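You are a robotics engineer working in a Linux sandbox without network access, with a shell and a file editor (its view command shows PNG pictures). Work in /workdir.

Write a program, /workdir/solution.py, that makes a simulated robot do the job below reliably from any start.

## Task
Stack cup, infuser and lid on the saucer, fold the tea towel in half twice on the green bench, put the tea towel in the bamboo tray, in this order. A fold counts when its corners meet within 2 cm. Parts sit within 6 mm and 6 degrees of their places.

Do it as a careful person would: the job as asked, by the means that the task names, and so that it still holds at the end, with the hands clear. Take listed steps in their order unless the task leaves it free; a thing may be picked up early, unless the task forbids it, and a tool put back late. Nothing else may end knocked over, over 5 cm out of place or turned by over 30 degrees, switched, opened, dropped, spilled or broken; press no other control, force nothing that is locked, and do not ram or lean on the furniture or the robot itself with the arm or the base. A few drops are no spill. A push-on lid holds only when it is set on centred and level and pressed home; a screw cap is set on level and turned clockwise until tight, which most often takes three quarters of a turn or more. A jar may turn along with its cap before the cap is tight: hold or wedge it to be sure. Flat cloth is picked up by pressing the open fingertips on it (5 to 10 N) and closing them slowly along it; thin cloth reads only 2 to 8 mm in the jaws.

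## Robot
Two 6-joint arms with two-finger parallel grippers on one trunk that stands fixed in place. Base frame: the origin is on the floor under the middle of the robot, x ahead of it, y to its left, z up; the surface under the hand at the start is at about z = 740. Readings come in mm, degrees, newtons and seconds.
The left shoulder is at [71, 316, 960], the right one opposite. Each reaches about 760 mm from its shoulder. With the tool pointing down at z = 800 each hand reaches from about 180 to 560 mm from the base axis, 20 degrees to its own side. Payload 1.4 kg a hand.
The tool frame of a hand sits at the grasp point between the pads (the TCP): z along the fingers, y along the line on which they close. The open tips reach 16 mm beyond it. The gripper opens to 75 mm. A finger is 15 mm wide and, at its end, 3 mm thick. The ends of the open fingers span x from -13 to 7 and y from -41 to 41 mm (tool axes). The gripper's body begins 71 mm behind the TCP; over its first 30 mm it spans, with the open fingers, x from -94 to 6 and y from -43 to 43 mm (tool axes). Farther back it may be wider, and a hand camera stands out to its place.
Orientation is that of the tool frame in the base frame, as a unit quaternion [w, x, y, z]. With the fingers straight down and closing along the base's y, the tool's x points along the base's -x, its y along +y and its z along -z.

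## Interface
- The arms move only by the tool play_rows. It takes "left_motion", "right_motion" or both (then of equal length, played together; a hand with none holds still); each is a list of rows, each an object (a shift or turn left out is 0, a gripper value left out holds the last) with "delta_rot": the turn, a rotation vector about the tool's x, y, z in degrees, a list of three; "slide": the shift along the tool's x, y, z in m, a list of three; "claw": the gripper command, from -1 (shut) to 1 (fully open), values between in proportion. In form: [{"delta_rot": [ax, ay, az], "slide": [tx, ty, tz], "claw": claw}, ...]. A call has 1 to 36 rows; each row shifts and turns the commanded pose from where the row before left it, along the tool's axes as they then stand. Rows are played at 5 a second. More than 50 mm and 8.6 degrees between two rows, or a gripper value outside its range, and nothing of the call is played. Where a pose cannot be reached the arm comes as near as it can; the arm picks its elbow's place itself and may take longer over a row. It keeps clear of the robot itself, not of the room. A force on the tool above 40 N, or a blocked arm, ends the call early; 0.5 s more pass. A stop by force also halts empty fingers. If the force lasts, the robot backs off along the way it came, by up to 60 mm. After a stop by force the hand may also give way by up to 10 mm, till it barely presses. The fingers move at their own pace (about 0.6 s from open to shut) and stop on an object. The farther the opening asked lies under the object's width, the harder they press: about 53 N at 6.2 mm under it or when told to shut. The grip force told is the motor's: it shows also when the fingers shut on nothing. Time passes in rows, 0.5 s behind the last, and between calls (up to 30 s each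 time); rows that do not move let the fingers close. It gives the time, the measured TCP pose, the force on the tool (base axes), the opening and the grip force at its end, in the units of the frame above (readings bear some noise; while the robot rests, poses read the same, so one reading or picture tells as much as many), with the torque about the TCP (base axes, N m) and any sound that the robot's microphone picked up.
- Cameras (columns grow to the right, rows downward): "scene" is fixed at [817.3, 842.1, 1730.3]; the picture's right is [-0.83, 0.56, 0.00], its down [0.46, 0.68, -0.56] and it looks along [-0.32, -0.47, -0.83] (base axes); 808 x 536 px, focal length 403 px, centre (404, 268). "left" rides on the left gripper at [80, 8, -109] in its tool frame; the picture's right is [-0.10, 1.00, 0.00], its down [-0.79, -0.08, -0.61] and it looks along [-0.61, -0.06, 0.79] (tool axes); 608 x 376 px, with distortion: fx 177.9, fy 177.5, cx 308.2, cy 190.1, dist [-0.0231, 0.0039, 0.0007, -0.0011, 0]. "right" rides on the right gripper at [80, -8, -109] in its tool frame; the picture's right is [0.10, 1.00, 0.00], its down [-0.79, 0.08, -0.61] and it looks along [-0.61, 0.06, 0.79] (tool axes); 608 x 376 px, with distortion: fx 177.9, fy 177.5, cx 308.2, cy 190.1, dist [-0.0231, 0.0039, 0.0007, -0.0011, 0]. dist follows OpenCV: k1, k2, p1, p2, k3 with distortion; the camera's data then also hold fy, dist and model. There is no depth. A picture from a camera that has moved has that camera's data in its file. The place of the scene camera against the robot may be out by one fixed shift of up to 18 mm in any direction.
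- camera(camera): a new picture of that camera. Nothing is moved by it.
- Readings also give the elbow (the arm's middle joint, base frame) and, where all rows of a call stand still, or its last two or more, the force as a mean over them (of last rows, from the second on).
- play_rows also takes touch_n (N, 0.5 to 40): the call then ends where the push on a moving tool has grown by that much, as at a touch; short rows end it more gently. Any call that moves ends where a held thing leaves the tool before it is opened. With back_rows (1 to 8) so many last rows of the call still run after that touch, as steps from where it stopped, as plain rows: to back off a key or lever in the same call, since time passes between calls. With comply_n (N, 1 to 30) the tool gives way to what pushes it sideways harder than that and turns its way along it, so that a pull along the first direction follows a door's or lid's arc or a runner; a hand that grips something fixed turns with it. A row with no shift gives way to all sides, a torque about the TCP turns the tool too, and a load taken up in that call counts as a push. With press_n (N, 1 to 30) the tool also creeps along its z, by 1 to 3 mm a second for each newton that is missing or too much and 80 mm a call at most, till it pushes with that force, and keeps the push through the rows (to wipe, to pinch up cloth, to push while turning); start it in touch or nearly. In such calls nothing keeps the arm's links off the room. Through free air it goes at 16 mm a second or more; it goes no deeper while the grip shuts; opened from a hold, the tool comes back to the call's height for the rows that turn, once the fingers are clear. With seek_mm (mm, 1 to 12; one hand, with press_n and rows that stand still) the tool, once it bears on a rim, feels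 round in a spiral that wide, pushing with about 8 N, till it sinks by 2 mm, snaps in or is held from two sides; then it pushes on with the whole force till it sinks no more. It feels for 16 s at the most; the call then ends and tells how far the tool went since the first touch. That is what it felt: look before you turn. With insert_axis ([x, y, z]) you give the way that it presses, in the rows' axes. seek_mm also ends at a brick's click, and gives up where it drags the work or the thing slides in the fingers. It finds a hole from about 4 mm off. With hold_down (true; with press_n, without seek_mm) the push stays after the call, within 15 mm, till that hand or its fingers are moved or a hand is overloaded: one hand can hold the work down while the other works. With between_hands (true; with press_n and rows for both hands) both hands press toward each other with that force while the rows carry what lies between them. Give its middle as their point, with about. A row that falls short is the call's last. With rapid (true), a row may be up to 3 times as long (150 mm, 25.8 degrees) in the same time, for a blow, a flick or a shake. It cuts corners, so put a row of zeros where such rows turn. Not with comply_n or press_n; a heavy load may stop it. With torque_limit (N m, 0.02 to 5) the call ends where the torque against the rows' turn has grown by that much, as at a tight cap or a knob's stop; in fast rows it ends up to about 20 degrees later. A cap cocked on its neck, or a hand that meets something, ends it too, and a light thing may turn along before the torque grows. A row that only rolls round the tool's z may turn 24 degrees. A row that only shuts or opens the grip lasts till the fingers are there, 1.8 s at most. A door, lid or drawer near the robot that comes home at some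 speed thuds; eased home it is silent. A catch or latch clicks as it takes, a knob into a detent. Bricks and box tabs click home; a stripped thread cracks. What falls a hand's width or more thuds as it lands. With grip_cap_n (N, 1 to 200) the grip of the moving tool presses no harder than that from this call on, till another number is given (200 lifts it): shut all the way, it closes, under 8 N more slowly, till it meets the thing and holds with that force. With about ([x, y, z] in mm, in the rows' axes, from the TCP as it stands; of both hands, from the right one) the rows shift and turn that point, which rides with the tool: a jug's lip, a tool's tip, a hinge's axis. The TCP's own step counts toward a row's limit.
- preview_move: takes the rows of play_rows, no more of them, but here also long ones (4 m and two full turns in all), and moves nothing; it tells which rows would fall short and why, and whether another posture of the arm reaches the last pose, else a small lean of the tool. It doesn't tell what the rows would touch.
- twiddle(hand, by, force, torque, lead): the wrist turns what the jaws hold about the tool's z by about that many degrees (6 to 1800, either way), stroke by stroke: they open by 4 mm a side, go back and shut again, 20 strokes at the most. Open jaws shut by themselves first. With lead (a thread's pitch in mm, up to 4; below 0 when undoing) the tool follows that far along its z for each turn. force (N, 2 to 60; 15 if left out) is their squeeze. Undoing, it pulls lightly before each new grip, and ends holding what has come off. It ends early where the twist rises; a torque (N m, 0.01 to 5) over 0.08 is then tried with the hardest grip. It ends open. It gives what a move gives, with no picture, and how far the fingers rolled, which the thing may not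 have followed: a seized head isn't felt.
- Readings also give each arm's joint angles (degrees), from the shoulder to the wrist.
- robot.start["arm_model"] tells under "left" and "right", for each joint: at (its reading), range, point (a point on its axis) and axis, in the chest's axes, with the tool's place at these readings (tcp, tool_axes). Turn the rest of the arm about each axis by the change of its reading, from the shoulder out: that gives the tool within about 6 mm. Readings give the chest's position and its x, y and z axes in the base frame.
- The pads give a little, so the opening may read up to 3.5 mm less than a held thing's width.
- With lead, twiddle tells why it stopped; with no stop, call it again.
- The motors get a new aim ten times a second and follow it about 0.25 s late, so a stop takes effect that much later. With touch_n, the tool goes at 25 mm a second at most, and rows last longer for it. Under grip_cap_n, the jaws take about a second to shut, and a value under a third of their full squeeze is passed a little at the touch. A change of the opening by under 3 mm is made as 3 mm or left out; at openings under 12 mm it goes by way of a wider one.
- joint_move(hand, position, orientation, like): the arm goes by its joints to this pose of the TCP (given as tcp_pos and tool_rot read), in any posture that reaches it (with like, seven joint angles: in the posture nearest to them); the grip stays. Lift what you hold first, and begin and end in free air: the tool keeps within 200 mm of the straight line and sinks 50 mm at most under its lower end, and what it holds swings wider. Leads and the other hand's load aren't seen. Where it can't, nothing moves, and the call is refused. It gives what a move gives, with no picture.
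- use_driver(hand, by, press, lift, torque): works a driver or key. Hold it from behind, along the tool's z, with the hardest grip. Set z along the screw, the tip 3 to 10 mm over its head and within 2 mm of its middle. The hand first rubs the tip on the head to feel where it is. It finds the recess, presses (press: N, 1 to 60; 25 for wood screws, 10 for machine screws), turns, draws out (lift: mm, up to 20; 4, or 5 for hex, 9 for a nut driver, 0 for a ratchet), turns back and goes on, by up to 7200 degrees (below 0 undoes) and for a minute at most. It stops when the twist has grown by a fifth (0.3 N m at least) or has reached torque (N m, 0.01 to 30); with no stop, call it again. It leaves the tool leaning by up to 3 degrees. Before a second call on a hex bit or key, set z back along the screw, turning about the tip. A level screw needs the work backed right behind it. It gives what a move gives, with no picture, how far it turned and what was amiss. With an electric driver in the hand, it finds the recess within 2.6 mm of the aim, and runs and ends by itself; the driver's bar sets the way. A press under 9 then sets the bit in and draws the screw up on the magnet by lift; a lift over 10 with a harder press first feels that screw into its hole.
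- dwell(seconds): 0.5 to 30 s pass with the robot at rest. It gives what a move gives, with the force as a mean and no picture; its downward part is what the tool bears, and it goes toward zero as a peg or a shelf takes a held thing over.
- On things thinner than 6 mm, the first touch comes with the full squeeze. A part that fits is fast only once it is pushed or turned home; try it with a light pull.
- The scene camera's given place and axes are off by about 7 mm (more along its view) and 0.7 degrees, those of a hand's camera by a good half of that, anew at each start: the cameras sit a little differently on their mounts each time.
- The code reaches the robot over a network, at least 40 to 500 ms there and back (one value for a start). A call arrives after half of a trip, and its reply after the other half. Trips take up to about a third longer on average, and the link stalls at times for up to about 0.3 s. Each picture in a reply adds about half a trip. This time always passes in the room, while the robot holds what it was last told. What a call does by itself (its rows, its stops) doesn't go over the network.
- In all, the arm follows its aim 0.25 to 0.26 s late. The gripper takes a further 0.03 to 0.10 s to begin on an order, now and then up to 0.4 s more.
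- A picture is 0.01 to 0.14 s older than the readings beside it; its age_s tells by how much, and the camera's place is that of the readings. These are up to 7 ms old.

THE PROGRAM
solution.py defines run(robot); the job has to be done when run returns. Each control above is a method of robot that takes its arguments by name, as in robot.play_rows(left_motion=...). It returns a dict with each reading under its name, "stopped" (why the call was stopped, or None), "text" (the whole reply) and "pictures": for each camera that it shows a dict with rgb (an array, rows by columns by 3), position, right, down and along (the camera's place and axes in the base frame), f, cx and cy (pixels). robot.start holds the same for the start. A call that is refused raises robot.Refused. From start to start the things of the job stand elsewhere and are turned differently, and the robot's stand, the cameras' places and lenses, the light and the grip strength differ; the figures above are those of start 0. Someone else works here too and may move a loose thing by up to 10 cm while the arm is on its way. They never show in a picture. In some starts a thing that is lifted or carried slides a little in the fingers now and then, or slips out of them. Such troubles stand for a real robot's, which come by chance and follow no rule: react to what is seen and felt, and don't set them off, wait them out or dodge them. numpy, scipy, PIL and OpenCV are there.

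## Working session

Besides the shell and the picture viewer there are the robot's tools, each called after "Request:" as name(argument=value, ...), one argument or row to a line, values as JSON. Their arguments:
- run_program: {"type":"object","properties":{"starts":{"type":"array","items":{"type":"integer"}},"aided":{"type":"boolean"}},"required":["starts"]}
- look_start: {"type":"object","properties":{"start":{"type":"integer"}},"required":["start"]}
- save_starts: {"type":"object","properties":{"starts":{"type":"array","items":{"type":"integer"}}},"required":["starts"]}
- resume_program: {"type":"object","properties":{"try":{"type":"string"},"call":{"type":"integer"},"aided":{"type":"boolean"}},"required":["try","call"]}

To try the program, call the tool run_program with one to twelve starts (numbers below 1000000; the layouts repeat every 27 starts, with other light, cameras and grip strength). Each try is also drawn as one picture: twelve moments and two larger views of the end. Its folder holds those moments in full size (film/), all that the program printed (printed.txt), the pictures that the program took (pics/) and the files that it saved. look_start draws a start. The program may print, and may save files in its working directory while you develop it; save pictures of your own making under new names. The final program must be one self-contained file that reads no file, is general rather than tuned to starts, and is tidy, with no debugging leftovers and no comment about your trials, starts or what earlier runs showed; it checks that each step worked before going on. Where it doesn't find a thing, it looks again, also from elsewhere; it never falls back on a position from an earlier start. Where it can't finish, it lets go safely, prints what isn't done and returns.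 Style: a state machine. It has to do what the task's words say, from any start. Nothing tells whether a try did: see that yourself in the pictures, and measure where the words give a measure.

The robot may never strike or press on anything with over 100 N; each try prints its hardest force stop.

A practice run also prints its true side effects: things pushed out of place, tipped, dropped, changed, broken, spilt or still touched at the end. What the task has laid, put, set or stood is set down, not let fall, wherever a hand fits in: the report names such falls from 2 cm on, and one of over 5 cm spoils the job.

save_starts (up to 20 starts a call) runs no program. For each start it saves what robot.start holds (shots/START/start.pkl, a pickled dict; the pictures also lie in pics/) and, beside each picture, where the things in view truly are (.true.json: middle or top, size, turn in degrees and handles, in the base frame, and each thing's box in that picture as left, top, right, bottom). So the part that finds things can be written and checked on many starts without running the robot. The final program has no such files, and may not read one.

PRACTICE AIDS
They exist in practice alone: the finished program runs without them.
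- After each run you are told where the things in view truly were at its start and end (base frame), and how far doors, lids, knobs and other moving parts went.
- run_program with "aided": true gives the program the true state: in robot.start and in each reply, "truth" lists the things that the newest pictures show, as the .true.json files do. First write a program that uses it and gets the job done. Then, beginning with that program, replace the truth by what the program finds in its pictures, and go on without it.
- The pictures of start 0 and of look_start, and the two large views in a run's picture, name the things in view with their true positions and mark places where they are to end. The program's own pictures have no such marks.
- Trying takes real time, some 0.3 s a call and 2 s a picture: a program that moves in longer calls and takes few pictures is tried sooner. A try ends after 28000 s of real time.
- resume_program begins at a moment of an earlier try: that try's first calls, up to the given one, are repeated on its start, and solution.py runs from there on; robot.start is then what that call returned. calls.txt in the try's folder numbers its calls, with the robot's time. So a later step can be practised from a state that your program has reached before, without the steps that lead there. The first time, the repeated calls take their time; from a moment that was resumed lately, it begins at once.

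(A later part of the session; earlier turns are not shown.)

```bash
cd /workdir; cat runs/128_start18/notes.txt | cut -c1-260; echo; cat runs/128_start5/notes.txt | cut -c1-260
```

```text
[4 3] state find_towel
[9 6] tray [392,-469] yaw -0.2 d[298,299] w[222,222]
[9 6] towel [396,-106] yaw 2.4 d[310,310] w[459,460] || err [[-1,-3],[-1,-2],[-1,0],[4,2]] top 752.0
[9 6] !FOUND 0 [396,-106] yaw 2.4 d[310,310] w[459,460] || [[251,-339,741],[561,-328,741],[542,130,741],[228,115,743]] top 752.0
[10 6] state slide_towel
[10 6] slide [60.6,12.6,0.0] 27
[15 12] towel [395,-106] yaw 2.6 d[309,314] w[457,458] || err [[-1,-3],[-2,0],[-1,0],[0,0]] top 752.0
[20 20] pressed [3.4,-1.9,2.7] [2.7,-0.1,3.9]
[22 23] state find_towel
[27 27] tray [392,-470] yaw -0.2 d[299,299] w[223,222]
[27 27] towel [458,-97] yaw 2.4 d[318,316] w[454,455] || err [[-3,-2],[0,2],[1,-1],[-1,-1]] top 744.0
[27 27] !FOUND 0 [458,-97] yaw 2.4 d[318,316] w[454,455] || [[312,-329,741],[627,-319,741],[606,139,741],[292,124,743]] top 744.0
[28 27] state first_fold
[28 27] skew left 0 0
[28 27] skew right 0 0
[30 32] skew left 0 0
[30 32] skew left 0 0
[30 32] skew left 0 0
[30 32] skew left 0 0
[30 32] skew left 0 0
[30 32] skew left 0 0
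[30 32] skew left 0 0
[30 32] skew left 0 0
[30 32] skew left 0 0
[30 32] skew left 0 0
[30 32] skew left 0 0
[30 32] skew left 0 0
[30 32] skew left 0 0
[30 32] skew left 0 0
[30 32] skew left 0 0
[30 32] skew left 0 0
[30 32] skew left 0 0
[30 32] skew left 0 0
[31 32] easing [452.5,19.8,0.0] {'left': 0, 'right': 0} [-5.8,0.0,10.9,3.6,0.0,3.6,0.0,0.0,0.0,0.0,0.0] [-7.3,0.0,0.0,0.0,0.0,0.0,0.0,0.0,0.0,0.0,0.0]
[34 32] towel [459,-97] yaw 2.1 d[316,315] w[454,460] || err [[-1,1],[0,-3],[0,-1],[0,2]] top 744.0
[34 32] aim [337.6,-117.4,740.0] [583.1,-110.7,740.0] [13.9,18.3]
[38 40] pressed [0.9,-0.4,3.1] [5.0,0.7,3.9]
[42 53] PINCHED [2.6,2.3] [2.7,-1.7] 41.53 [467,-97] yaw 3.6 d[318,318] w[412,419] || err [[-2,3],[1,1],[2,-1],[0,0]] top 757.0
[42 53] skew left 0 0
[42 53] skew left 0 0
[42 53] skew left 0 0
[42 53] skew left 0 0
[42 53] skew left 0 0
[42 53] skew left 0 0
[42 53] skew left 0 0
[42 53] skew left 0 0
[42 53] skew left 0 0
[42 53] skew left 0 0
[42 53] skew left 0 0
[42 53] skew left 0 0
[42 53] skew left 0 0
[42 53] skew left 0 0
[42 53] skew left 0 0
[42 53] skew left 0 0
[42 53] skew left 0 0
[42 53] skew left 0 0
[43 53] easing [452.5,19.8,0.0] {'left': 0, 'right': 0} [-5.9,-0.1,10.7,3.5,-0.1,3.5,-0.1,-0.1,-0.1,-0.1,-0.1] [-7.4,-3.5,-0.2,-0.2,-0.2,-0.2,-0.2,-0.2,-0.2,-0.2,-0.2]
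[44 59] hang [2.3,2.3]
[45 60] station [275.4,-146.7,965.4] [518.8,-209.1,967.5]
[46 62] station [281.8,-131.9,961.7] [525.1,-191.8,958.3]
[47 63] station [274.6,-156.4,952.7] [519.5,-221.9,951.8]
[48 64] station [277.2,-145.9,926.2] [521.6,-205.4,931.1]
[49 66] station [294.1,-83.7,890.7] [539.5,-146.9,890.2]
[50 68] station [312.0,-23.6,836.0] [559.4,-83.2,835.4]
[51 69] station [318.4,10.6,792.7] [564.9,-52.0,790.1]
[52 70] station [321.8,22.5,763.3] [567.6,-41.5,763.6]
[54 70] !ledge 0.36 2.16 [322.6,22.9,763.4] [567.3,-41.3,762.4] || HALF [-2,-1,2] [-4,-4,1] yaw -14.1 at [[246,-154,741],[553,-230,741]] top 775.0
[59 74] !ledge 1.02 2.92 [322.8,25.4,762.6] [567.1,-37.7,760.8] || HALF [-2,-1,2] [-3,-3,1] yaw -13.8 at [[246,-154,741],[553,-229,741]] top 774.0
[64 78] !ledge 1.02 2.00 [323.7,28.5,763.9] [568.9,-33.4,765.9] || HALF [0,1,2] [-2,0,2] yaw -13.7 at [[246,-154,741],[553,-229,741]] top 777.0
[69 82] !ledge 0.97 2.51 [324.1,31.0,764.7] [568.7,-32.1,762.0] || HALF [0,3,2] [-1,4,2] yaw -13.6 at [[246,-154,741],[553,-229,741]] top 776.0
[74 86] !ledge 4.17 5.99 [324.8,33.7,763.3] [570.2,-28.5,763.0] || HALF [0,7,2] [-1,7,2] yaw -13.7 at [[246,-154,741],[553,-229,741]] top 775.0
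[79 93] state find_towel
[84 96] tray [393,-469] yaw -0.1 d[299,299] w[222,222]
[84 96] towel [425,-81] yaw -14.0 d[318,320] w[229,224] || HALF [0,7,2] [-1,7,2] yaw -13.7 at [[246,-154,741],[553,-229,741]] top 752.0
[84 96] !FOUND 1 [425,-81] yaw -14.0 d[318,320] w[229,224] || HALF [0,7,2] [-1,7,2] yaw -13.7 at [[246,-154,741],[553,-229,741]] top 752.0
[85 96] state check_fold
[85 96] state second_fold
[85 96] skew left 0 0
[85 96] skew right 0 0
[88 102] easing [339.0,-80.8,0.0] {'left': 0, 'right': 0} [-4.2,0.0,11.1,3.7,14.8,29.4,36.6,36.6,36.6] [5.2,-0.0,3.5,3.5,14.1,27.9,34.6,34.6,31.3]
[91 102] towel [424,-81] yaw -13.6 d[323,325] w[226,223] || HALF [0,7,2] [-1,7,2] yaw -13.7 at [[246,-154,741],[553,-229,741]] top 752.0
[91 102] side left -4.20 [450.7,28.4,740.0]
[91 102] side right -3.95 [398.6,-189.9,740.0]
[97 112] pressed [0.5,-0.6,1.8] [0.0,0.3,-0.1]
[98 112] corner 0.15 [396.5,-196.6,740.1]
[102 121] PINCHED [5.3,0.0] [5.4,1.6] 16.48 [425,-78] yaw -14.7 d[328,287] w[229,223] || HALF [1,8,2] [-2,8,2] yaw -14.5 at [[247,-142,741],[555,-222,741]] top 760.0
[105 128] state find_towel
[110 132] tray [392,-470] yaw -0.2 d[300,299] w[223,222]
[110 132] towel [427,-79] yaw -15.2 d[322,297] w[230,225] || HALF [1,7,2] [-1,8,2] yaw -14.9 at [[246,-143,741],[554,-226,741]] top 757.0
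[110 132] !FOUND 1 [427,-79] yaw -15.2 d[322,297] w[230,225] || HALF [1,7,2] [-1,8,2] yaw -14.9 at [[246,-143,741],[554,-226,741]] top 757.0
[111 132] state check_fold
[111 132] state second_fold
[111 132] skew left 0 0
[111 132] skew right 0 0
[114 138] easing [339.0,-79.3,0.0] {'left': 0, 'right': 0} [-4.5,0.0,11.1,3.7,14.8,29.4,36.6,36.6,36.6] [5.7,-0.0,3.5,3.5,14.1,27.9,34.6,34.6,31.3]
[117 138] towel [359,-60] yaw -11.7 d[211,151] w[227,234] || HALF [1,7,2] [-1,8,2] yaw -14.9 at [[246,-143,741],[554,-226,741]] top 757.0
[117 138] state find_towel
[122 145] tray [393,-470] yaw -0.3 d[301,298] w[222,222]
[122 145] towel [428,-79] yaw -15.2 d[322,297] w[231,224] || HALF [1,7,2] [-1,8,2] yaw -14.9 at [[246,-143,741],[554,-226,741]] top 757.0
[122 145] !FOUND 1 [428,-79] yaw -15.2 d[322,297] w[231,224] || HALF [1,7,2] [-1,8,2] yaw -14.9 at [[246,-143,741],[554,-226,741]] top 757.0
[123 145] state check_fold
[123 145] state second_fold
[123 145] skew left 0 0
[123 145] skew right 0 0
[126 151] easing [339.0,-78.8,0.0] {'left': 0, 'right': 0} [-4.5,0.0,11.1,3.7,14.8,29.4,36.6,36.6,36.6] [5.7,-0.0,3.5,3.5,14.1,27.9,34.6,34.6,31.3]
[129 151] towel [426,-79] yaw -14.7 d[327,302] w[228,221] || HALF [1,7,2] [-1,8,2] yaw -14.9 at [[246,-143,741],[554,-226,741]] top 757.0
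[129 151] side left -1.71 [454.6,29.7,740.0]
[129 151] side right -5.69 [399.0,-187.0,740.0]
[135 161] pressed [-0.5,-0.2,1.3] [0.7,2.5,-0.3]
[136 161] corner -1.38 [397.7,-193.0,739.9]
[140 167] PINCHED [2.6,3.3] [-5.5,1.1] 31.75 [430,-76] yaw -14.6 d[298,266] w[226,224] || HALF [-3,8,1] [2,10,2] yaw -14.4 at [[268,-150,741],[541,-221,741]] top 772.0
[141 167] easing [339.0,-83.5,0.0] {'left': 0, 'right': 0} [-4.6,-0.2,14.6,7.2,14.6,29.2,36.4,36.4,36.4] [5.7,0.3,3.8,3.8,14.3,28.1,34.8,34.8,31.5]
[142 172] hang [2.6,3.3]
[148 185] state find_towel
[153 189] tray [393,-470] yaw -0.1 d[299,299] w[222,223]
[153 189] towel [409,-82] yaw 3.5 d[161,163] w[218,236] || GAP 22.9 [[-11,8,-2],[1,0,2],[7,-6,0],[3,-1,-2]] at [488,-184,742] top 761.0
[153 189] !FOUND 2 [409,-82] yaw 3.5 d[161,163] w[218,236] || GAP 22.9 [[-11,8,-2],[1,0,2],[7,-6,0],[3,-1,-2]] at [488,-184,742] top 761.0
[154 189] state check_fold
[154 189] state move_towel
[154 189] skew right 0 0
[159 194] towel [404,-84] yaw 3.6 d[171,173] w[226,219] || GAP 22.9 [[-11,8,-2],[1,0,2],[7,-6,0],[3,-1,-2]] at [488,-184,742] top 761.0
[159 194] bite at [493.9,-189.5,740.0] [496.0,-188.0,740.0]
[165 204] pressed [-0.0,-0.5,-3.7]
[166 209] !BITTEN 4.00 || GAP 43.7 [[-10,-3,-14],[12,1,23],[1,3,-3],[-3,-1,-7]] at [459,-153,757] top 780.0
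[168 213] hang 4.00
[169 218] over 4.00
[170 222] laid 4.00
[171 225] !open || [[417,-392,746],[303,-507,787],[305,-524,765],[301,-518,757]] top 806.0
[173 228] !END || [[417,-392,746],[282,-515,764],[284,-532,750],[295,-522,749]] top 806.0
[174 228] state check_tray
[179 231] tray [394,-469] yaw -0.2 d[299,300] w[223,221]
[179 231] towel [401,-465] yaw 1.7 d[257,205] w[162,214] || err [[-141,-157],[250,-52],[217,177],[4,133]] top 806.0

[4 3] state find_towel
[9 8] tray [448,-322] yaw -0.1 d[299,299] w[224,223]
[9 8] towel [431,63] yaw 5.4 d[309,310] w[459,460] || err [[0,-3],[-1,0],[-1,3],[3,2]] top 752.0
[9 8] !FOUND 0 [431,63] yaw 5.4 d[309,310] w[459,460] || [[298,-178,741],[607,-152,741],[565,304,741],[253,274,743]] top 752.0
[10 8] state slide_towel
[10 8] slide [24.8,-12.5,0.0] 30
[15 14] towel [431,63] yaw 5.2 d[311,311] w[460,460] || err [[0,-1],[0,-1],[-1,1],[1,5]] top 752.0
[21 24] pressed [5.5,-0.3,3.3] [5.8,2.4,2.3]
[23 28] state find_towel
[28 31] tray [448,-323] yaw -0.0 d[298,298] w[223,225]
[28 31] towel [462,53] yaw 4.8 d[316,316] w[454,458] || err [[-2,-2],[1,0],[1,1],[1,-1]] top 743.0
[28 31] !FOUND 0 [462,53] yaw 4.8 d[316,316] w[454,458] || [[326,-184,741],[638,-162,741],[600,294,741],[285,267,743]] top 743.0
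[29 31] state first_fold
[29 31] skew left 0 0
[29 31] skew right 8 0
[31 38] skew left 0 0
[31 38] skew left 0 0
[31 38] skew left 0 0
[31 38] skew left 0 0
[31 38] skew left 0 0
[31 38] skew left 0 0
[31 38] skew left 0 0
[31 38] skew left 0 0
[31 38] skew left 0 0
[31 38] skew left 0 0
[31 38] skew left 0 0
[31 38] skew left 0 0
[31 38] skew left 0 0
[31 38] skew left 0 0
[31 38] skew left 0 0
[31 38] skew left 0 0
[31 38] skew left 0 0
[31 38] skew left 0 0
[32 38] easing [469.9,75.7,0.0] {'left': 0, 'right': 0} [-6.6,0.0,3.6,0.0,0.0,0.0,0.0,0.0,0.0,0.0,0.0] [-13.2,-12.2,0.0,0.0,0.0,0.0,0.0,0.0,0.0,0.0,-3.1]
[35 38] towel [462,54] yaw 4.8 d[316,316] w[456,460] || err [[-2,-1],[1,-1],[1,2],[0,2]] top 743.0
[35 38] aim [341.4,26.6,740.0] [586.8,45.4,740.0] [14.4,18.0]
[41 50] pressed [0.6,-0.8,4.3] [5.8,0.8,3.4]
[45 58] PINCHED [2.2,2.2] [8.0,4.1] 36.80 [470,57] yaw 5.8 d[317,317] w[422,421] || err [[-1,0],[1,3],[2,2],[2,6]] top 757.0
[45 58] skew left 0 0
[45 58] skew left 0 0
[45 58] skew left 0 0
[45 58] skew left 0 0
[45 58] skew left 0 0
[45 58] skew left 0 0
[45 58] skew left 0 0
[45 58] skew left 0 0
[45 58] skew left 0 0
[45 58] skew left 0 0
[45 58] skew left 0 0
[45 58] skew left 0 0
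[45 58] skew left 0 0
[45 58] skew left 0 0
[45 58] skew left 0 0
[45 58] skew left 0 0
[45 58] skew left 0 0
[45 58] skew left 0 0
[46 58] easing [469.8,75.7,0.0] {'left': 0, 'right': 0} [-6.6,-0.0,3.6,-0.0,-0.0,-0.0,-0.0,-0.0,-0.0,-0.0,-0.0] [-16.3,-15.2,-0.0,-0.0,-0.0,-0.0,-0.0,-0.0,-0.0,-0.0,-3.1]
[47 65] hang [2.2,2.2]
[48 67] station [292.9,-91.5,966.4] [536.1,-154.1,965.3]
[49 68] station [300.1,-73.6,959.2] [543.5,-136.8,958.7]
[50 70] station [292.1,-104.1,953.7] [536.4,-167.0,950.4]
[51 71] station [293.8,-87.9,928.4] [539.1,-150.3,930.2]
[52 73] station [312.5,-25.8,892.0] [558.0,-90.5,891.6]
[53 75] station [328.5,32.7,834.8] [576.7,-27.7,834.3]
[54 77] station [338.0,65.7,793.3] [582.9,2.2,789.2]
[55 78] station [339.2,78.4,763.5] [588.6,13.2,765.5]
[57 78] !ledge 1.53 1.71 [340.3,77.5,763.9] [588.3,13.4,764.1] || HALF [1,0,2] [-1,-2,1] yaw -14.6 at [[262,-95,741],[569,-173,741]] top 776.0
[62 83] !ledge 1.31 1.70 [339.9,82.3,763.7] [586.8,19.1,764.7] || HALF [2,0,2] [-2,-1,1] yaw -14.2 at [[261,-95,741],[569,-172,741]] top 775.0
[67 87] !ledge 1.60 1.71 [339.8,85.3,763.7] [585.7,21.1,763.6] || HALF [1,-1,2] [-2,-1,1] yaw -14.0 at [[261,-95,741],[569,-171,741]] top 775.0
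[72 92] !ledge 1.86 2.54 [340.4,87.9,763.6] [586.5,24.5,761.8] || HALF [1,3,2] [-2,1,2] yaw -14.1 at [[261,-95,741],[569,-171,741]] top 775.0
[77 96] !ledge 5.29 4.53 [341.5,91.4,763.8] [590.5,28.4,766.6] || HALF [2,8,2] [0,6,2] yaw -14.1 at [[261,-94,741],[568,-170,741]] top 778.0
[82 104] state find_towel
[87 108] tray [448,-321] yaw -0.1 d[299,299] w[224,223]
[87 108] towel [443,-19] yaw -13.6 d[319,317] w[227,237] || HALF [2,7,2] [0,6,2] yaw -14.1 at [[261,-94,741],[568,-170,741]] top 753.0
[87 108] !FOUND 1 [443,-19] yaw -13.6 d[319,317] w[227,237] || HALF [2,7,2] [0,6,2] yaw -14.1 at [[261,-94,741],[568,-170,741]] top 753.0
[88 108] state check_fold
[88 108] state second_fold
[88 108] skew left 0 0
[88 108] skew right 0 0
[91 115] easing [339.0,-19.1,0.0] {'left': 0, 'right': 0} [-4.0,-0.0,7.4,3.7,14.8,29.4,36.6,36.6,36.6] [5.1,0.0,3.5,3.5,14.1,27.9,34.6,34.6,34.6]
[94 115] towel [442,-23] yaw -13.9 d[322,325] w[222,221] || HALF [2,7,2] [0,6,2] yaw -14.1 at [[261,-94,741],[568,-171,741]] top 753.0
[94 115] side left -4.54 [468.8,84.9,740.0]
[94 115] side right -4.25 [415.9,-130.3,740.0]
[99 125] pressed [0.1,-0.7,1.2] [-0.4,1.1,-1.7]
[100 125] corner 1.89 [413.5,-136.7,738.9]
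[104 131] pressed [-0.1,0.8,1.2] [0.2,0.6,-1.3]
[105 131] corner -0.36 [414.3,-134.2,739.0]
[109 140] PINCHED [5.2,3.3] [-1.5,0.2] 29.84 [443,-21] yaw -13.6 d[297,290] w[222,221] || HALF [-1,7,2] [4,9,1] yaw -13.5 at [[279,-98,741],[554,-166,741]] top 766.0
[110 140] easing [339.0,-24.3,0.0] {'left': 0, 'right': 0} [-4.0,0.1,7.5,3.8,14.9,29.5,36.7,36.7,36.7] [5.0,-0.2,6.9,3.4,13.9,27.7,34.4,34.4,34.4]
[111 146] hang [4.1,3.3]
[117 158] state find_towel
[122 162] tray [448,-322] yaw -0.1 d[299,299] w[224,224]
[122 162] towel [414,-15] yaw 1.6 d[158,157] w[222,237] || GAP 12.9 [[-6,3,-2],[2,1,2],[5,-3,0],[0,-2,0]] at [488,-128,744] top 755.0
[122 162] !FOUND 2 [414,-15] yaw 1.6 d[158,157] w[222,237] || GAP 12.9 [[-6,3,-2],[2,1,2],[5,-3,0],[0,-2,0]] at [488,-128,744] top 755.0
[123 162] state check_fold
[123 162] state move_towel
[123 162] skew right 0 0
[128 168] towel [411,-12] yaw 1.9 d[156,171] w[234,235] || GAP 12.9 [[-6,3,-2],[2,1,2],[5,-3,0],[0,-2,0]] at [488,-128,744] top 755.0
[128 168] bite at [493.0,-127.7,740.0] [494.3,-127.5,740.0]
[134 179] pressed [-2.5,-0.9,-5.1]
[135 184] !BITTEN 4.40 || GAP 12.7 [[-5,-3,-1],[4,0,4],[4,4,-5],[-2,-1,1]] at [454,-89,753] top 772.0
[137 189] hang 4.10
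[138 193] over 4.10
[139 198] laid 4.10
[140 201] !open || GAP 12.8 [[-3,5,0],[1,-3,5],[3,-6,-4],[-1,4,-1]] at [359,-377,767] top 784.0
[142 204] !END || GAP 15.8 [[0,6,-1],[-1,-5,3],[-1,-7,-3],[3,7,0]] at [346,-389,749] top 766.0
[143 204] state check_tray
[148 208] tray [448,-321] yaw -0.0 d[299,299] w[224,223]
[148 208] towel [449,-323] yaw -2.8 d[226,230] w[150,142] || GAP 15.8 [[0,6,-1],[-1,-5,3],[-1,-7,-3],[3,7,0]] at [346,-389,749] top 766.0
```

```bash
cd /workdir; cat src/a_geometry.py; cat dev/hooks.py; cat dev/rec.py
```

```text
"""Stack a tea set on its saucer, fold a tea towel twice and lay it in the tray.

All lengths are in mm and all angles in degrees. The arms' readings are off by some degrees,
so every picture also refines a model of those errors against the edges of the bench, and all
planning is done in the corrected frame.
"""
from collections import Counter, namedtuple
from itertools import product

import cv2
import numpy as np
from scipy.ndimage import gaussian_filter1d, map_coordinates, uniform_filter1d
from scipy.spatial.transform import Rotation

HANDS = ("left", "right")
UP = np.array([0.0, 0.0, 1.0])
BENCH_Z = 740.0
BENCH_HALF = np.array([350.0, 600.0])


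# ---------------------------------------------------------------------------- geometry

def rot_x(angle):
    c, s = np.cos(np.radians(angle)), np.sin(np.radians(angle))
    return np.array([[1, 0, 0], [0, c, -s], [0, s, c]])


def rot_y(angle):
    c, s = np.cos(np.radians(angle)), np.sin(np.radians(angle))
    return np.array([[c, 0, s], [0, 1, 0], [-s, 0, c]])


def rot_z(angle):
    c, s = np.cos(np.radians(angle)), np.sin(np.radians(angle))
    return np.array([[c, -s, 0], [s, c, 0], [0, 0, 1]])


def turn(vector):
    """Rotation matrix of a rotation vector."""
    return cv2.Rodrigues(np.radians(np.asarray(vector, float)))[0]


def turn_of(matrix):
    """Rotation vector of a rotation matrix."""
    return Rotation.from_matrix(matrix).as_rotvec(degrees=True)


def norm(vector):
    return np.linalg.norm(vector, axis=-1)


def unit(vector):
    vector = np.asarray(vector, float)
    return vector / (norm(vector)[..., None] + 1e-12)


def heading(vector):
    return np.degrees(np.arctan2(vector[1], vector[0]))


def towards(angle):
    return rot_z(angle)[:, 0]


def wrap(angle):
    return (angle + 180) % 360 - 180


def at(point, height):
    """The point that lies a given height over the bench at this place."""
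    return np.array([point[0], point[1], BENCH_Z + height])


def pointing_down(yaw=0.0, tilt=0.0, lean=0.0):
    """Tool axes with the fingers down, swung forward by tilt and sideways by lean."""
    return rot_z(yaw) @ rot_y(180 - tilt) @ rot_x(lean)


class Pose(namedtuple("Pose", "p R")):
    def __matmul__(self, other):
        return Pose(self.p + self.R @ other.p, self.R @ other.R)

    def inverse(self):
        return Pose(-self.R.T @ self.p, self.R.T)

    def apply(self, points):
        return np.asarray(points, float) @ self.R.T + self.p

    def shifted(self, shift):
        return Pose(self.p + shift, self.R)

    def nudged(self, twist):
        return Pose(self.p + twist[:3], turn(twist[3:6]) @ self.R)

    def twist_to(self, other):
        return np.r_[other.p - self.p, turn_of(other.R @ self.R.T)]


def jacobian(function, x, step=1e-3):
    value = function(x)
    columns = [(function(x + step * e) - value) / step for e in np.eye(len(x))]
    return value, np.array(columns).T


def robust_fit(residuals, start, mean, prior, scale, rounds=4):
    """Minimise Cauchy-weighted residuals under a Gaussian prior (given as information).

    Returns the optimum and the information that the residuals add there."""
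    x = np.array(start, float)
    r, J = jacobian(residuals, x)
    for _ in range(rounds):
        weight = 1 / (1 + (r / scale) ** 2) / max(1.0, scale)
        information = J.T @ (J * weight[:, None])
        x = x - np.linalg.solve(information + prior, J.T @ (weight * r) + prior @ (x - mean))
        r = residuals(x)
    return x, information


# ---------------------------------------------------------------------------- the arms

SIDE = {"left": 1.0, "right": -1.0}
SHOULDER = {hand: np.array([60.0, 300.0 * side, 960.0]) for hand, side in SIDE.items()}
UPPER_ARM, FOREARM, WRIST = 264.0, np.array([-60.0, 0.0, 245.0]), 74.0
TOOL = np.array([44.0, 0.0, 166.3])
JOINT_LOW = np.array([-148.0, -88.0, 2.0, -88.0, 2.0, -118.0])
JOINT_HIGH = np.array([173.0, 118.0, 175.0, 88.0, 178.0, 118.0])
TIP = 16.0
FULL_OPENING = 75.0
CAMERA_MOUNT = {
    hand: Pose(np.array([80.0, 7.9 * side, -109.5]),
               rot_z(-90 + 5.6 * side) @ rot_x(37.76) @ rot_z(179.9))
    for hand, side in SIDE.items()}
FINGER_BALLS = np.array([[-2, 2, 8, 8], [-9, 4, -12, 15], [-18, 10, -36, 22], [-26, 12, -55, 26]])
HAND_BALLS = np.array([[88, 0, -119, 20], [52, 0, -119, 12], [18, 0, -119, 14], [-44, 0, -122, 36],
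                       [-20, 18, -84, 30], [-20, -18, -84, 30], [-68, 18, -84, 30],
                       [-68, -18, -84, 30]])
TOOL_BALLS = 2 * len(FINGER_BALLS) + len(HAND_BALLS)


def forward(hand, q):
    """The tool's pose and a point and axis for each joint."""
    sign = -SIDE[hand]
    R = rot_z(sign * q[0])
    p = SHOULDER[hand]
    points, axes = [p], [sign * UP]
    for link, angle in (([20.0, 0, 0], q[1]), ([0, 0, UPPER_ARM], q[2]), (FOREARM, q[3])):
        p, R = p + R @ link, R @ rot_y(angle)
        points.append(p)
        axes.append(R[:, 1])
    p = p + WRIST * R[:, 2]
    R = R @ rot_x(sign * (q[4] - 90))
    points += [p, p]
    axes += [sign * R[:, 0], sign * R[:, 2]]
    R = R @ rot_z(sign * q[5])
    return Pose(p + R @ TOOL, R), np.array(points), np.array(axes)


def inverse(hand, pose):
    """Joint angles for a tool pose, and by how far the pose lies beyond the arm's length."""
    sign = -SIDE[hand]
    wrist = pose.p - pose.R @ TOOL - SHOULDER[hand]
    azimuth = heading(wrist)
    A = rot_z(-azimuth) @ pose.R
    swing = np.degrees(np.arcsin(np.clip(-A[1, 2], -1, 1)))
    pitch = np.degrees(np.arctan2(A[0, 2], A[2, 2])) % 360
    roll = heading(((rot_y(pitch) @ rot_x(swing)).T @ A)[:, 0])
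    out = norm(wrist[:2]) - 20 - WRIST * np.sin(np.radians(pitch))
    rise = wrist[2] - WRIST * np.cos(np.radians(pitch))
    fore, span = norm(FOREARM), np.hypot(out, rise)
    cosine = (span ** 2 - UPPER_ARM ** 2 - fore ** 2) / (2 * UPPER_ARM * fore)
    bend = np.arccos(np.clip(cosine, -1, 1))
    shoulder = np.degrees(np.arctan2(out, rise)
                          - np.arctan2(fore * np.sin(bend), UPPER_ARM + fore * np.cos(bend)))
    elbow = np.degrees(bend + np.arctan2(-FOREARM[0], FOREARM[2]))
    q = [sign * azimuth, shoulder, elbow, pitch - shoulder - elbow, 90 + sign * swing, sign * roll]
    return np.array(q), span - UPPER_ARM - fore


def in_reach(hand, pose, spare=12.0):
    """Whether the arm can take this pose with some length, and a few degrees, to spare."""
    q, beyond = inverse(hand, pose)
    return beyond < -spare and (q > JOINT_LOW + 6).all() and (q < JOINT_HIGH - 6).all()


def bearing(hand, point):
    return heading(point[:2] - SHOULDER[hand][:2])


def balls(hand, pose, opening):
    """Balls (x, y, z, radius) that cover the fingers, the hand and the arm, in this order."""
    _, points, axes = forward(hand, inverse(hand, pose)[0])
    finger = FINGER_BALLS + [0, opening / 2, 0, 0]
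    local = np.vstack([finger, finger * [1, -1, 1, 1], HAND_BALLS])
    steps = np.linspace(0, 1, 5)[:, None]
    arm = np.vstack([points[4] + 70 * SIDE[hand] * axes[4], points[4],
                     points[3] + steps * (points[2] - points[3]),
                     points[2] + steps * (points[1] - points[2])])
    radii = np.r_[local[:, 3], 38, 40, 45, 45, 50, 60, 60, 60, 45, 42, 42, 45]
    return np.c_[np.vstack([pose.apply(local[:, :3]), arm]), radii]


def gravity_torques(hand, q):
    """What the links' weight asks of the four middle joints, in N m."""
    tool, points, axes = forward(hand, q)
    centres = np.array([*((points[1:4] + points[2:5]) / 2), points[4] + 54 * tool.R[:, 2]])
    weights = 9.81e-3 * np.array([1.24, 0.85, 0.46, 1.1])
    arms = np.array([weights[j:] @ (centres[j:] - points[j + 1]) for j in range(4)])
    return arms[:, 0] * axes[1:5, 1] - arms[:, 1] * axes[1:5, 0]
"""Development only: notes and truth."""
import numpy as np
CTX={}
def truth_corners(r):
    t=g=None
    for p in r.pics[::-1][:3]:
        T=p.get('truth')
        if not T: continue
        T={a['name']:a for a in (T['things'] if isinstance(T,dict) else T)}
        t=t or T.get('tea towel');g=g or T.get('green bench')
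    if g: CTX['top']=np.array(g['top'],float)
    if t and 'top' in CTX: return r.body.calibration.bench.apply(np.array(t['own_corners'])-CTX['top']),t
    return None,None
def I(a): return str(np.round(np.asarray(a,float)).astype(int).tolist()).replace(' ','')
def fmt(a):
    if isinstance(a,(float,np.floating)): return f'{a:.2f}'
    if hasattr(a,'corners'): return f'{I(a.middle[:2])} yaw {a.yaw:.1f} d{I(a.depths)} w{I(a.widths)}'
    if isinstance(a,(np.ndarray,list,tuple)):
        try: return str(np.round(np.asarray(a,float),1).tolist()).replace(' ','')
        except Exception: return str(a)
    return str(a)
def state(r,o=None):
    C,t=truth_corners(r)
    if C is None: return ''
    n=np.linalg.norm;gap=max(n(a-b) for a in C for b in C)
    if gap<120: s=f'GAP {gap:.1f} {I((C-C.mean(0)))} at {I(C.mean(0))}'
    elif n(C[0]-C[3])<120:
        e=C[2]-C[3]+C[1]-C[0];a=np.arctan2(e[1],e[0]);R=np.array([[np.cos(a),-np.sin(a),0],[np.sin(a),np.cos(a),0],[0,0,1]])
        s=f'HALF {I((C[0]-C[3])@R)} {I((C[1]-C[2])@R)} yaw {np.degrees(a):.1f} at {I(C[[3,2]])}'
    elif o is not None: s=f'err {I((o.corners-C)[:,:2])}'
    else: s=I(C)
    return f" || {s} top {t['top_z']}"
def pack(o):
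    f=lambda k:('part',k.name) if hasattr(k,'seat') else k
    return {k:({f(a):b for a,b in v.items()} if isinstance(v,dict) else v) for k,v in vars(o).items() if k not in('body','stacker','folder','robot')}
def note(*a):
    r=CTX.get('rec');tag=str(a[0])
    if r is not None: r.tag=tag.lstrip('!')
    if r is not None and 'objects' in CTX:
        import copy;b,*rest=CTX['objects']
        r.states[len(r.log)]=copy.deepcopy((b.calibration.x,b.calibration.P,b.chroma,[pack(o) for o in rest]),{id(p):p for p in CTX.get('keep',())})
    if CTX.get('quiet'): return
    if r is None: return print(*map(fmt,a))
    line=' '.join([f"[{len(r.log)} {r.last['t']:.0f}]",*map(fmt,a)])
    if tag[0]=='!' and CTX.get('peek'):
        for c in CTX['peek']: r.camera(camera=c)
        line+=state(r)
    elif tag in('towel','PINCHED'): line+=state(r,a[-1])
    open('notes.txt','a').write(line+'\n')
    if tag.isupper(): print(line if tag!='PINCHED' else ' '.join(line.split()[:5]))
"""Recorder proxy for experiments."""
import pickle,time,numpy as np
class Rec:
    def __init__(s,robot):
        s.r=robot;s.start=robot.start;s.Refused=robot.Refused;s.log=[];s.pics=[];s.last=robot.start;s.tag='';s.truth=robot.start.get('truth');s.t0=time.time();s.body=None;s.states={}
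    def __getattr__(s,name):
        f=getattr(s.r,name)
        def g(**k):
            r=f(**k)
            if 'truth' in r: s.truth=r['truth']
            if 't' in r: s.last=r
            s.log.append((name,k,{a:b for a,b in r.items() if a!='pictures'},s.tag))
            if name=='camera':
                c=k['camera'];p=dict(r['pictures'][c]);p.update(cam=c,tag=s.tag,call=len(s.log),truth=r.get('truth'),state={a:b for a,b in s.last.items() if a not in('pictures','truth')})
                if s.body is not None: p['x']=s.body.calibration.x.copy();p['P']=s.body.calibration.P.copy();p['chroma']=dict(s.body.chroma)
                s.pics.append(p)
            return r
        return g
    def things(s):
        t=s.truth;t=t['things'] if isinstance(t,dict) and 'things' in t else t
        return {x['name']:x for x in t}
    def show(s,tag,*hands):
        r=s.last;o=f"[{len(s.log)}] {tag} t={r['t']} real={time.time()-s.t0:.0f}"
        for h in hands: o+=f" | {h[0]} {s.body.pose(h).p.round(1)} F={r[h+'_wrist_force']} w={r[h+'_width']} g={r[h+'_grasp_force']}"
        print(o,r['stopped'] or '')
    def save(s): pickle.dump(s.states,open('states.pkl','wb'));pickle.dump({'log':s.log,'pics':s.pics,'start':s.start},open('data.pkl','wb'))
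```

```bash
cd /workdir; cat src/c_parts.py; ls runs/128_start5; cat runs/128_start5/printed.txt | cut -c1-300; grep -l -i -E "not where it was" runs/*/printed.txt | head -20
```

```text
# ---------------------------------------------------------------------------- the tea set

def rings(*circles, step=1):
    return np.vstack([radius * CIRCLE[::step] + height * UP for radius, height in circles])


def upright(point):
    return Pose(np.array(point, float), np.eye(3))


def slant(pose):
    return np.degrees(np.arccos(np.clip(pose.R[2, 2], -1, 1)))


class Part:
    """A round part. Its pose has the origin in the middle of its foot and z along its axis.

    seat: the height of its foot in the finished stack. entry: how far it goes into the part
    under it. profile: (radius, height) of its outside, from the foot up. patches: (colour, points)
    that it shows from above, with x leading away from the camera. mouth: the colour and radius
    of its opening."""

    def __init__(self, name, seat, entry, colour, profile, patches, mouth=None):
        self.name, self.seat, self.entry = name, seat, entry
        self.colour, self.mouth = colour, mouth
        self.radius, self.height = np.max(profile, axis=0)
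        self.profile = np.array([(0, 0), *profile, (0, self.height)], float)
        self.hull = rings(*profile, step=3)
        around = (self.radius + 9) * CIRCLE[::4]
        around[:, 2] = (around[:, 0] > 0) * max(z for r, z in profile if r > 0.7 * self.radius)
        self.patches = [(colour, 1, points) for colour, points in patches]
        self.patches.append((patches[0][0], 0, around))

    def likeness(self, pictures, places, level):
        """For each place, from 0 to 1, how much the pictures show this part standing there."""
        score = np.ones(len(places))
        for colour, wanted, points in self.patches:
            hits, seen = np.full(len(places), 0.02), np.full(len(places), 0.1)
            for picture in pictures:
                away = unit(places - picture.pose.p[:2])
                axes = np.stack([away, away[:, ::-1] * [-1, 1]], 1)
                xy = places[:, None] + np.einsum("sk,pkd->psd", points[:, :2], axes)
                z = np.broadcast_to(level + points[:, 2:], xy.shape[:2] + (1,))
                pixels = picture.project(np.concatenate([xy, z], -1))
                clear = sample(picture.clear, pixels)
                match = 1 - abs(wanted - sample(getattr(picture, colour), pixels))
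                hits += (clear * match).mean(1)
                seen += clear.mean(1)
            score *= hits / seen
        return score

    def search(self, pictures, places, level=BENCH_Z):
        """The likeliest of some places for the part to stand at, and its likeness there."""
        middles = np.c_[places, np.full(len(places), level + 0.7 * self.height)]
        bare = [sample(picture.green * picture.clear, picture.project(middles))
                for picture in pictures]
        places = places[np.mean(bare, axis=0) <= max(0.6, np.min(bare))]
        score = self.likeness(pictures, places, level)
        return upright([*places[np.argmax(score)], level]), score.max()

    def silhouette(self, eye):
        """The points at which an eye sees the part end, and the outline's ways there."""
        corners, sides = self.profile, np.diff(self.profile, axis=0)
        out, rise = (sides[:, ::-1] * [1, -1]).T
        level = rise * eye[2] - out * corners[:-1, 0] - rise * corners[:-1, 1]
        facing = (out[:, None] * (CIRCLE @ eye) + level[:, None] > 0).astype(int)
        points, along = [], []
        for (radius, height), sense in zip(corners[1:], np.diff(facing, axis=0)):
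            some = np.flatnonzero(sense)[::max(1, round(24 / radius))]
            points.append(radius * CIRCLE[some] + height * UP)
            along.append(sense[some, None] * np.cross(UP, CIRCLE[some]))
        for corner, side, cosine in zip(corners, sides, -level / (out * norm(eye[:2]) + 1e-9)):
            for sense in (1, -1) if abs(cosine) < 1 else ():
                axes = np.array([towards(heading(eye) + sense * np.degrees(np.arccos(cosine))), UP])
                steps = np.arange(1.5, norm(side) - 1, 2.5)[:, None]
                points.append((corner + steps * unit(side)) @ axes)
                along.append(np.tile(sense * unit(side) @ axes, (len(steps), 1)))
        points, along = np.vstack(points), np.vstack(along)
        rays = points + np.arange(1.5, 2 * self.radius, 1.5)[:, None, None] * unit(eye - points)
        solid = np.interp(rays[..., 2], corners[:, 1], corners[:, 0], left=0, right=0)
        shown = (norm(rays[..., :2]) > solid - 0.3).all(0)
        return points[shown], along[shown]

    def lines(self, pictures, pose):
        """The lines that the part would show: for each its picture, its points, points a little
        farther along, and the map of the colour that lies inside it."""
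        seated = abs(pose.p[2] - BENCH_Z - self.seat) < min(8, self.seat / 2)
        for picture in pictures:
            eye = pose.inverse().apply(picture.pose.p)
            lines = [(self.colour, *self.silhouette(eye))]
            if self.mouth and eye[2] > self.height + 10:
                lines.append((self.mouth[0], rings((self.mouth[1], self.height)),
                              np.cross(UP, CIRCLE)))
            for colour, points, along in lines:
                shown = picture.sees(pose.apply(points)) > 0.5
                shown &= points[:, 2] >= seated * self.entry
                if shown.any():
                    yield picture, points[shown], (points + along)[shown], getattr(picture, colour)

    def align(self, pictures, pose, sideways, upward):
        """Shift a pose, by up to so much, to where the part's lines meet the strongest edges."""
        limits = np.array([sideways, sideways, upward])
        shifts = lattice(limits, 1.5)
        score = np.ones(len(shifts))
        for picture, points, onward, inside in self.lines(pictures, pose):
            normal = picture.across(pose.apply(points), pose.apply(onward))[1]
            pixels = picture.project(pose.apply(points) + shifts[:, None])
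            score += picture.edginess(pixels, normal, inside).sum(1)
        return pose.shifted(shifts[np.argmax(score * (1 - 0.04 * norm(shifts / limits) ** 2))])

    def fit(self, pictures, pose, sideways, upward, tilt):
        """Refine a pose, which may be off by about so much, on the part's edges.

        Returns the pose and the share of the lines in view that bears it out."""
        prior = np.diag((np.array([sideways, sideways, upward, tilt, tilt, 0.01]) / 2) ** -2)
        middle = upright(0.7 * self.height * UP)

        def moved(twist):
            return (pose @ middle).nudged(twist) @ middle.inverse()

        def residuals(twist):
            return np.concatenate([
                ((picture.project(moved(twist).apply(points)) - pixels) * normal).sum(1)
                for picture, points, pixels, normal in found])

        twist = pose.twist_to(self.align(pictures, pose, sideways, upward))
        for reach, scale in ((3, 1.5), (2, 1.0), (2, 0.6)):
            found, seen, guess = [], 0, moved(twist)
            for picture, points, onward, inside in self.lines(pictures, guess):
                rows, *edges = picture.edges(guess.apply(points), guess.apply(onward), reach,
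                                             inside, strict=False)
                found.append((picture, points[rows], *edges))
                seen += len(points)
            if sum(len(edges[1]) for edges in found) < 12:
                return pose, 0.0
            twist = robust_fit(residuals, twist, 0, prior, scale)[0]
        return moved(twist), (abs(residuals(twist)) < 1).sum() / seen

    def hide(self, pictures, pose):
        for picture in pictures:
            if (picture.pose.inverse().apply(pose.apply(self.hull))[:, 2] > 10).all():
                picture.hide(pose.apply(self.hull), 1)


SAUCER = Part("saucer", 0.0, 0.0, "teal", [(34, 0), (60, 13), (62.2, 16), (62, 17)],
              [("teal", rings((55, 14), (44, 10), step=4))])
CUP = Part("cup", 5.0, 12.0, "teal", [(31, 0), (34, 7), (36, 35), (36, 72)],
           [("warm", rings((22, 72), (8, 72), step=8)),
            ("teal", np.vstack([34 * CIRCLE[24:49:4] + z * UP for z in (35, 50, 65)]))],
           ("warm", 32.5))
INFUSER = Part("infuser", 33.0, 44.0, "foreign",
               [(24.4, 0), (26.5, 3), (29.3, 44), (36, 44), (36, 47), (29.3, 47), (29.2, 58)],
               [("grey", rings((31, 46), step=4)), ("grey", rings((16, 58), step=8))],
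               ("dark", 26.3))
LID = Part("lid", 84.5, 6.5, "teal",
           [(25, 0), (25, 6.5), (31, 6.5), (31, 9.5), (20, 13), (8.5, 15), (8.5, 29), (5.5, 31)],
           [("teal", rings((25, 8), (13, 12), step=6))])
STACK = (SAUCER, CUP, INFUSER, LID)
HANDLE = np.array([[45, 0, 57], [54, 0, 56], [60, 0, 47], [61, 0, 36], [55, 0, 24], [45, 0, 18]])


def find_handle(pictures, cup):
    """The heading of the cup's handle. The cup's body has to be hidden in the pictures."""
    angles = np.arange(0, 360, 5)
    points = np.array([cup.apply(HANDLE @ rot_z(angle).T) for angle in angles])
    score = sum((picture.sees(points) * (sample(picture.teal, picture.project(points)) - 0.4)).sum(1)
                for picture in pictures)
    return angles[np.argmax(gaussian_filter1d(score, 1.0, mode="wrap"))]
calls.txt
data.pkl
film
film.png
notes.txt
pics
printed.txt
solution.py
states.pkl
[9 8] !FOUND 0 [431,63] yaw 5.4 d[309,310] w[459,460] || [[298,-178,741],[607,-152,741],[565,304,741],[253,274,743]] top 752.0
[28 31] !FOUND 0 [462,53] yaw 4.8 d[316,316] w[454,458] || [[326,-184,741],[638,-162,741],[600,294,741],[285,267,743]] top 743.0
[45 58] PINCHED [2.2,2.2] [8.0,4.1]
[87 108] !FOUND 1 [443,-19] yaw -13.6 d[319,317] w[227,237] || HALF [2,7,2] [0,6,2] yaw -14.1 at [[261,-94,741],[568,-170,741]] top 753.0
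[109 140] PINCHED [5.2,3.3] [-1.5,0.2]
[122 162] !FOUND 2 [414,-15] yaw 1.6 d[158,157] w[222,237] || GAP 12.9 [[-6,3,-2],[2,1,2],[5,-3,0],[0,-2,0]] at [488,-128,744] top 755.0
[135 184] !BITTEN 4.40 || GAP 12.7 [[-5,-3,-1],[4,0,4],[4,4,-5],[-2,-1,1]] at [454,-89,753] top 772.0
[142 204] !END || GAP 15.8 [[0,6,-1],[-1,-5,3],[-1,-7,-3],[3,7,0]] at [346,-389,749] top 766.0
runs/041_start2/printed.txt
runs/042_start23/printed.txt
runs/042_start3/printed.txt
runs/042_start8/printed.txt
runs/123_start17/printed.txt
runs/123_start8/printed.txt
runs/128_start18/printed.txt
```

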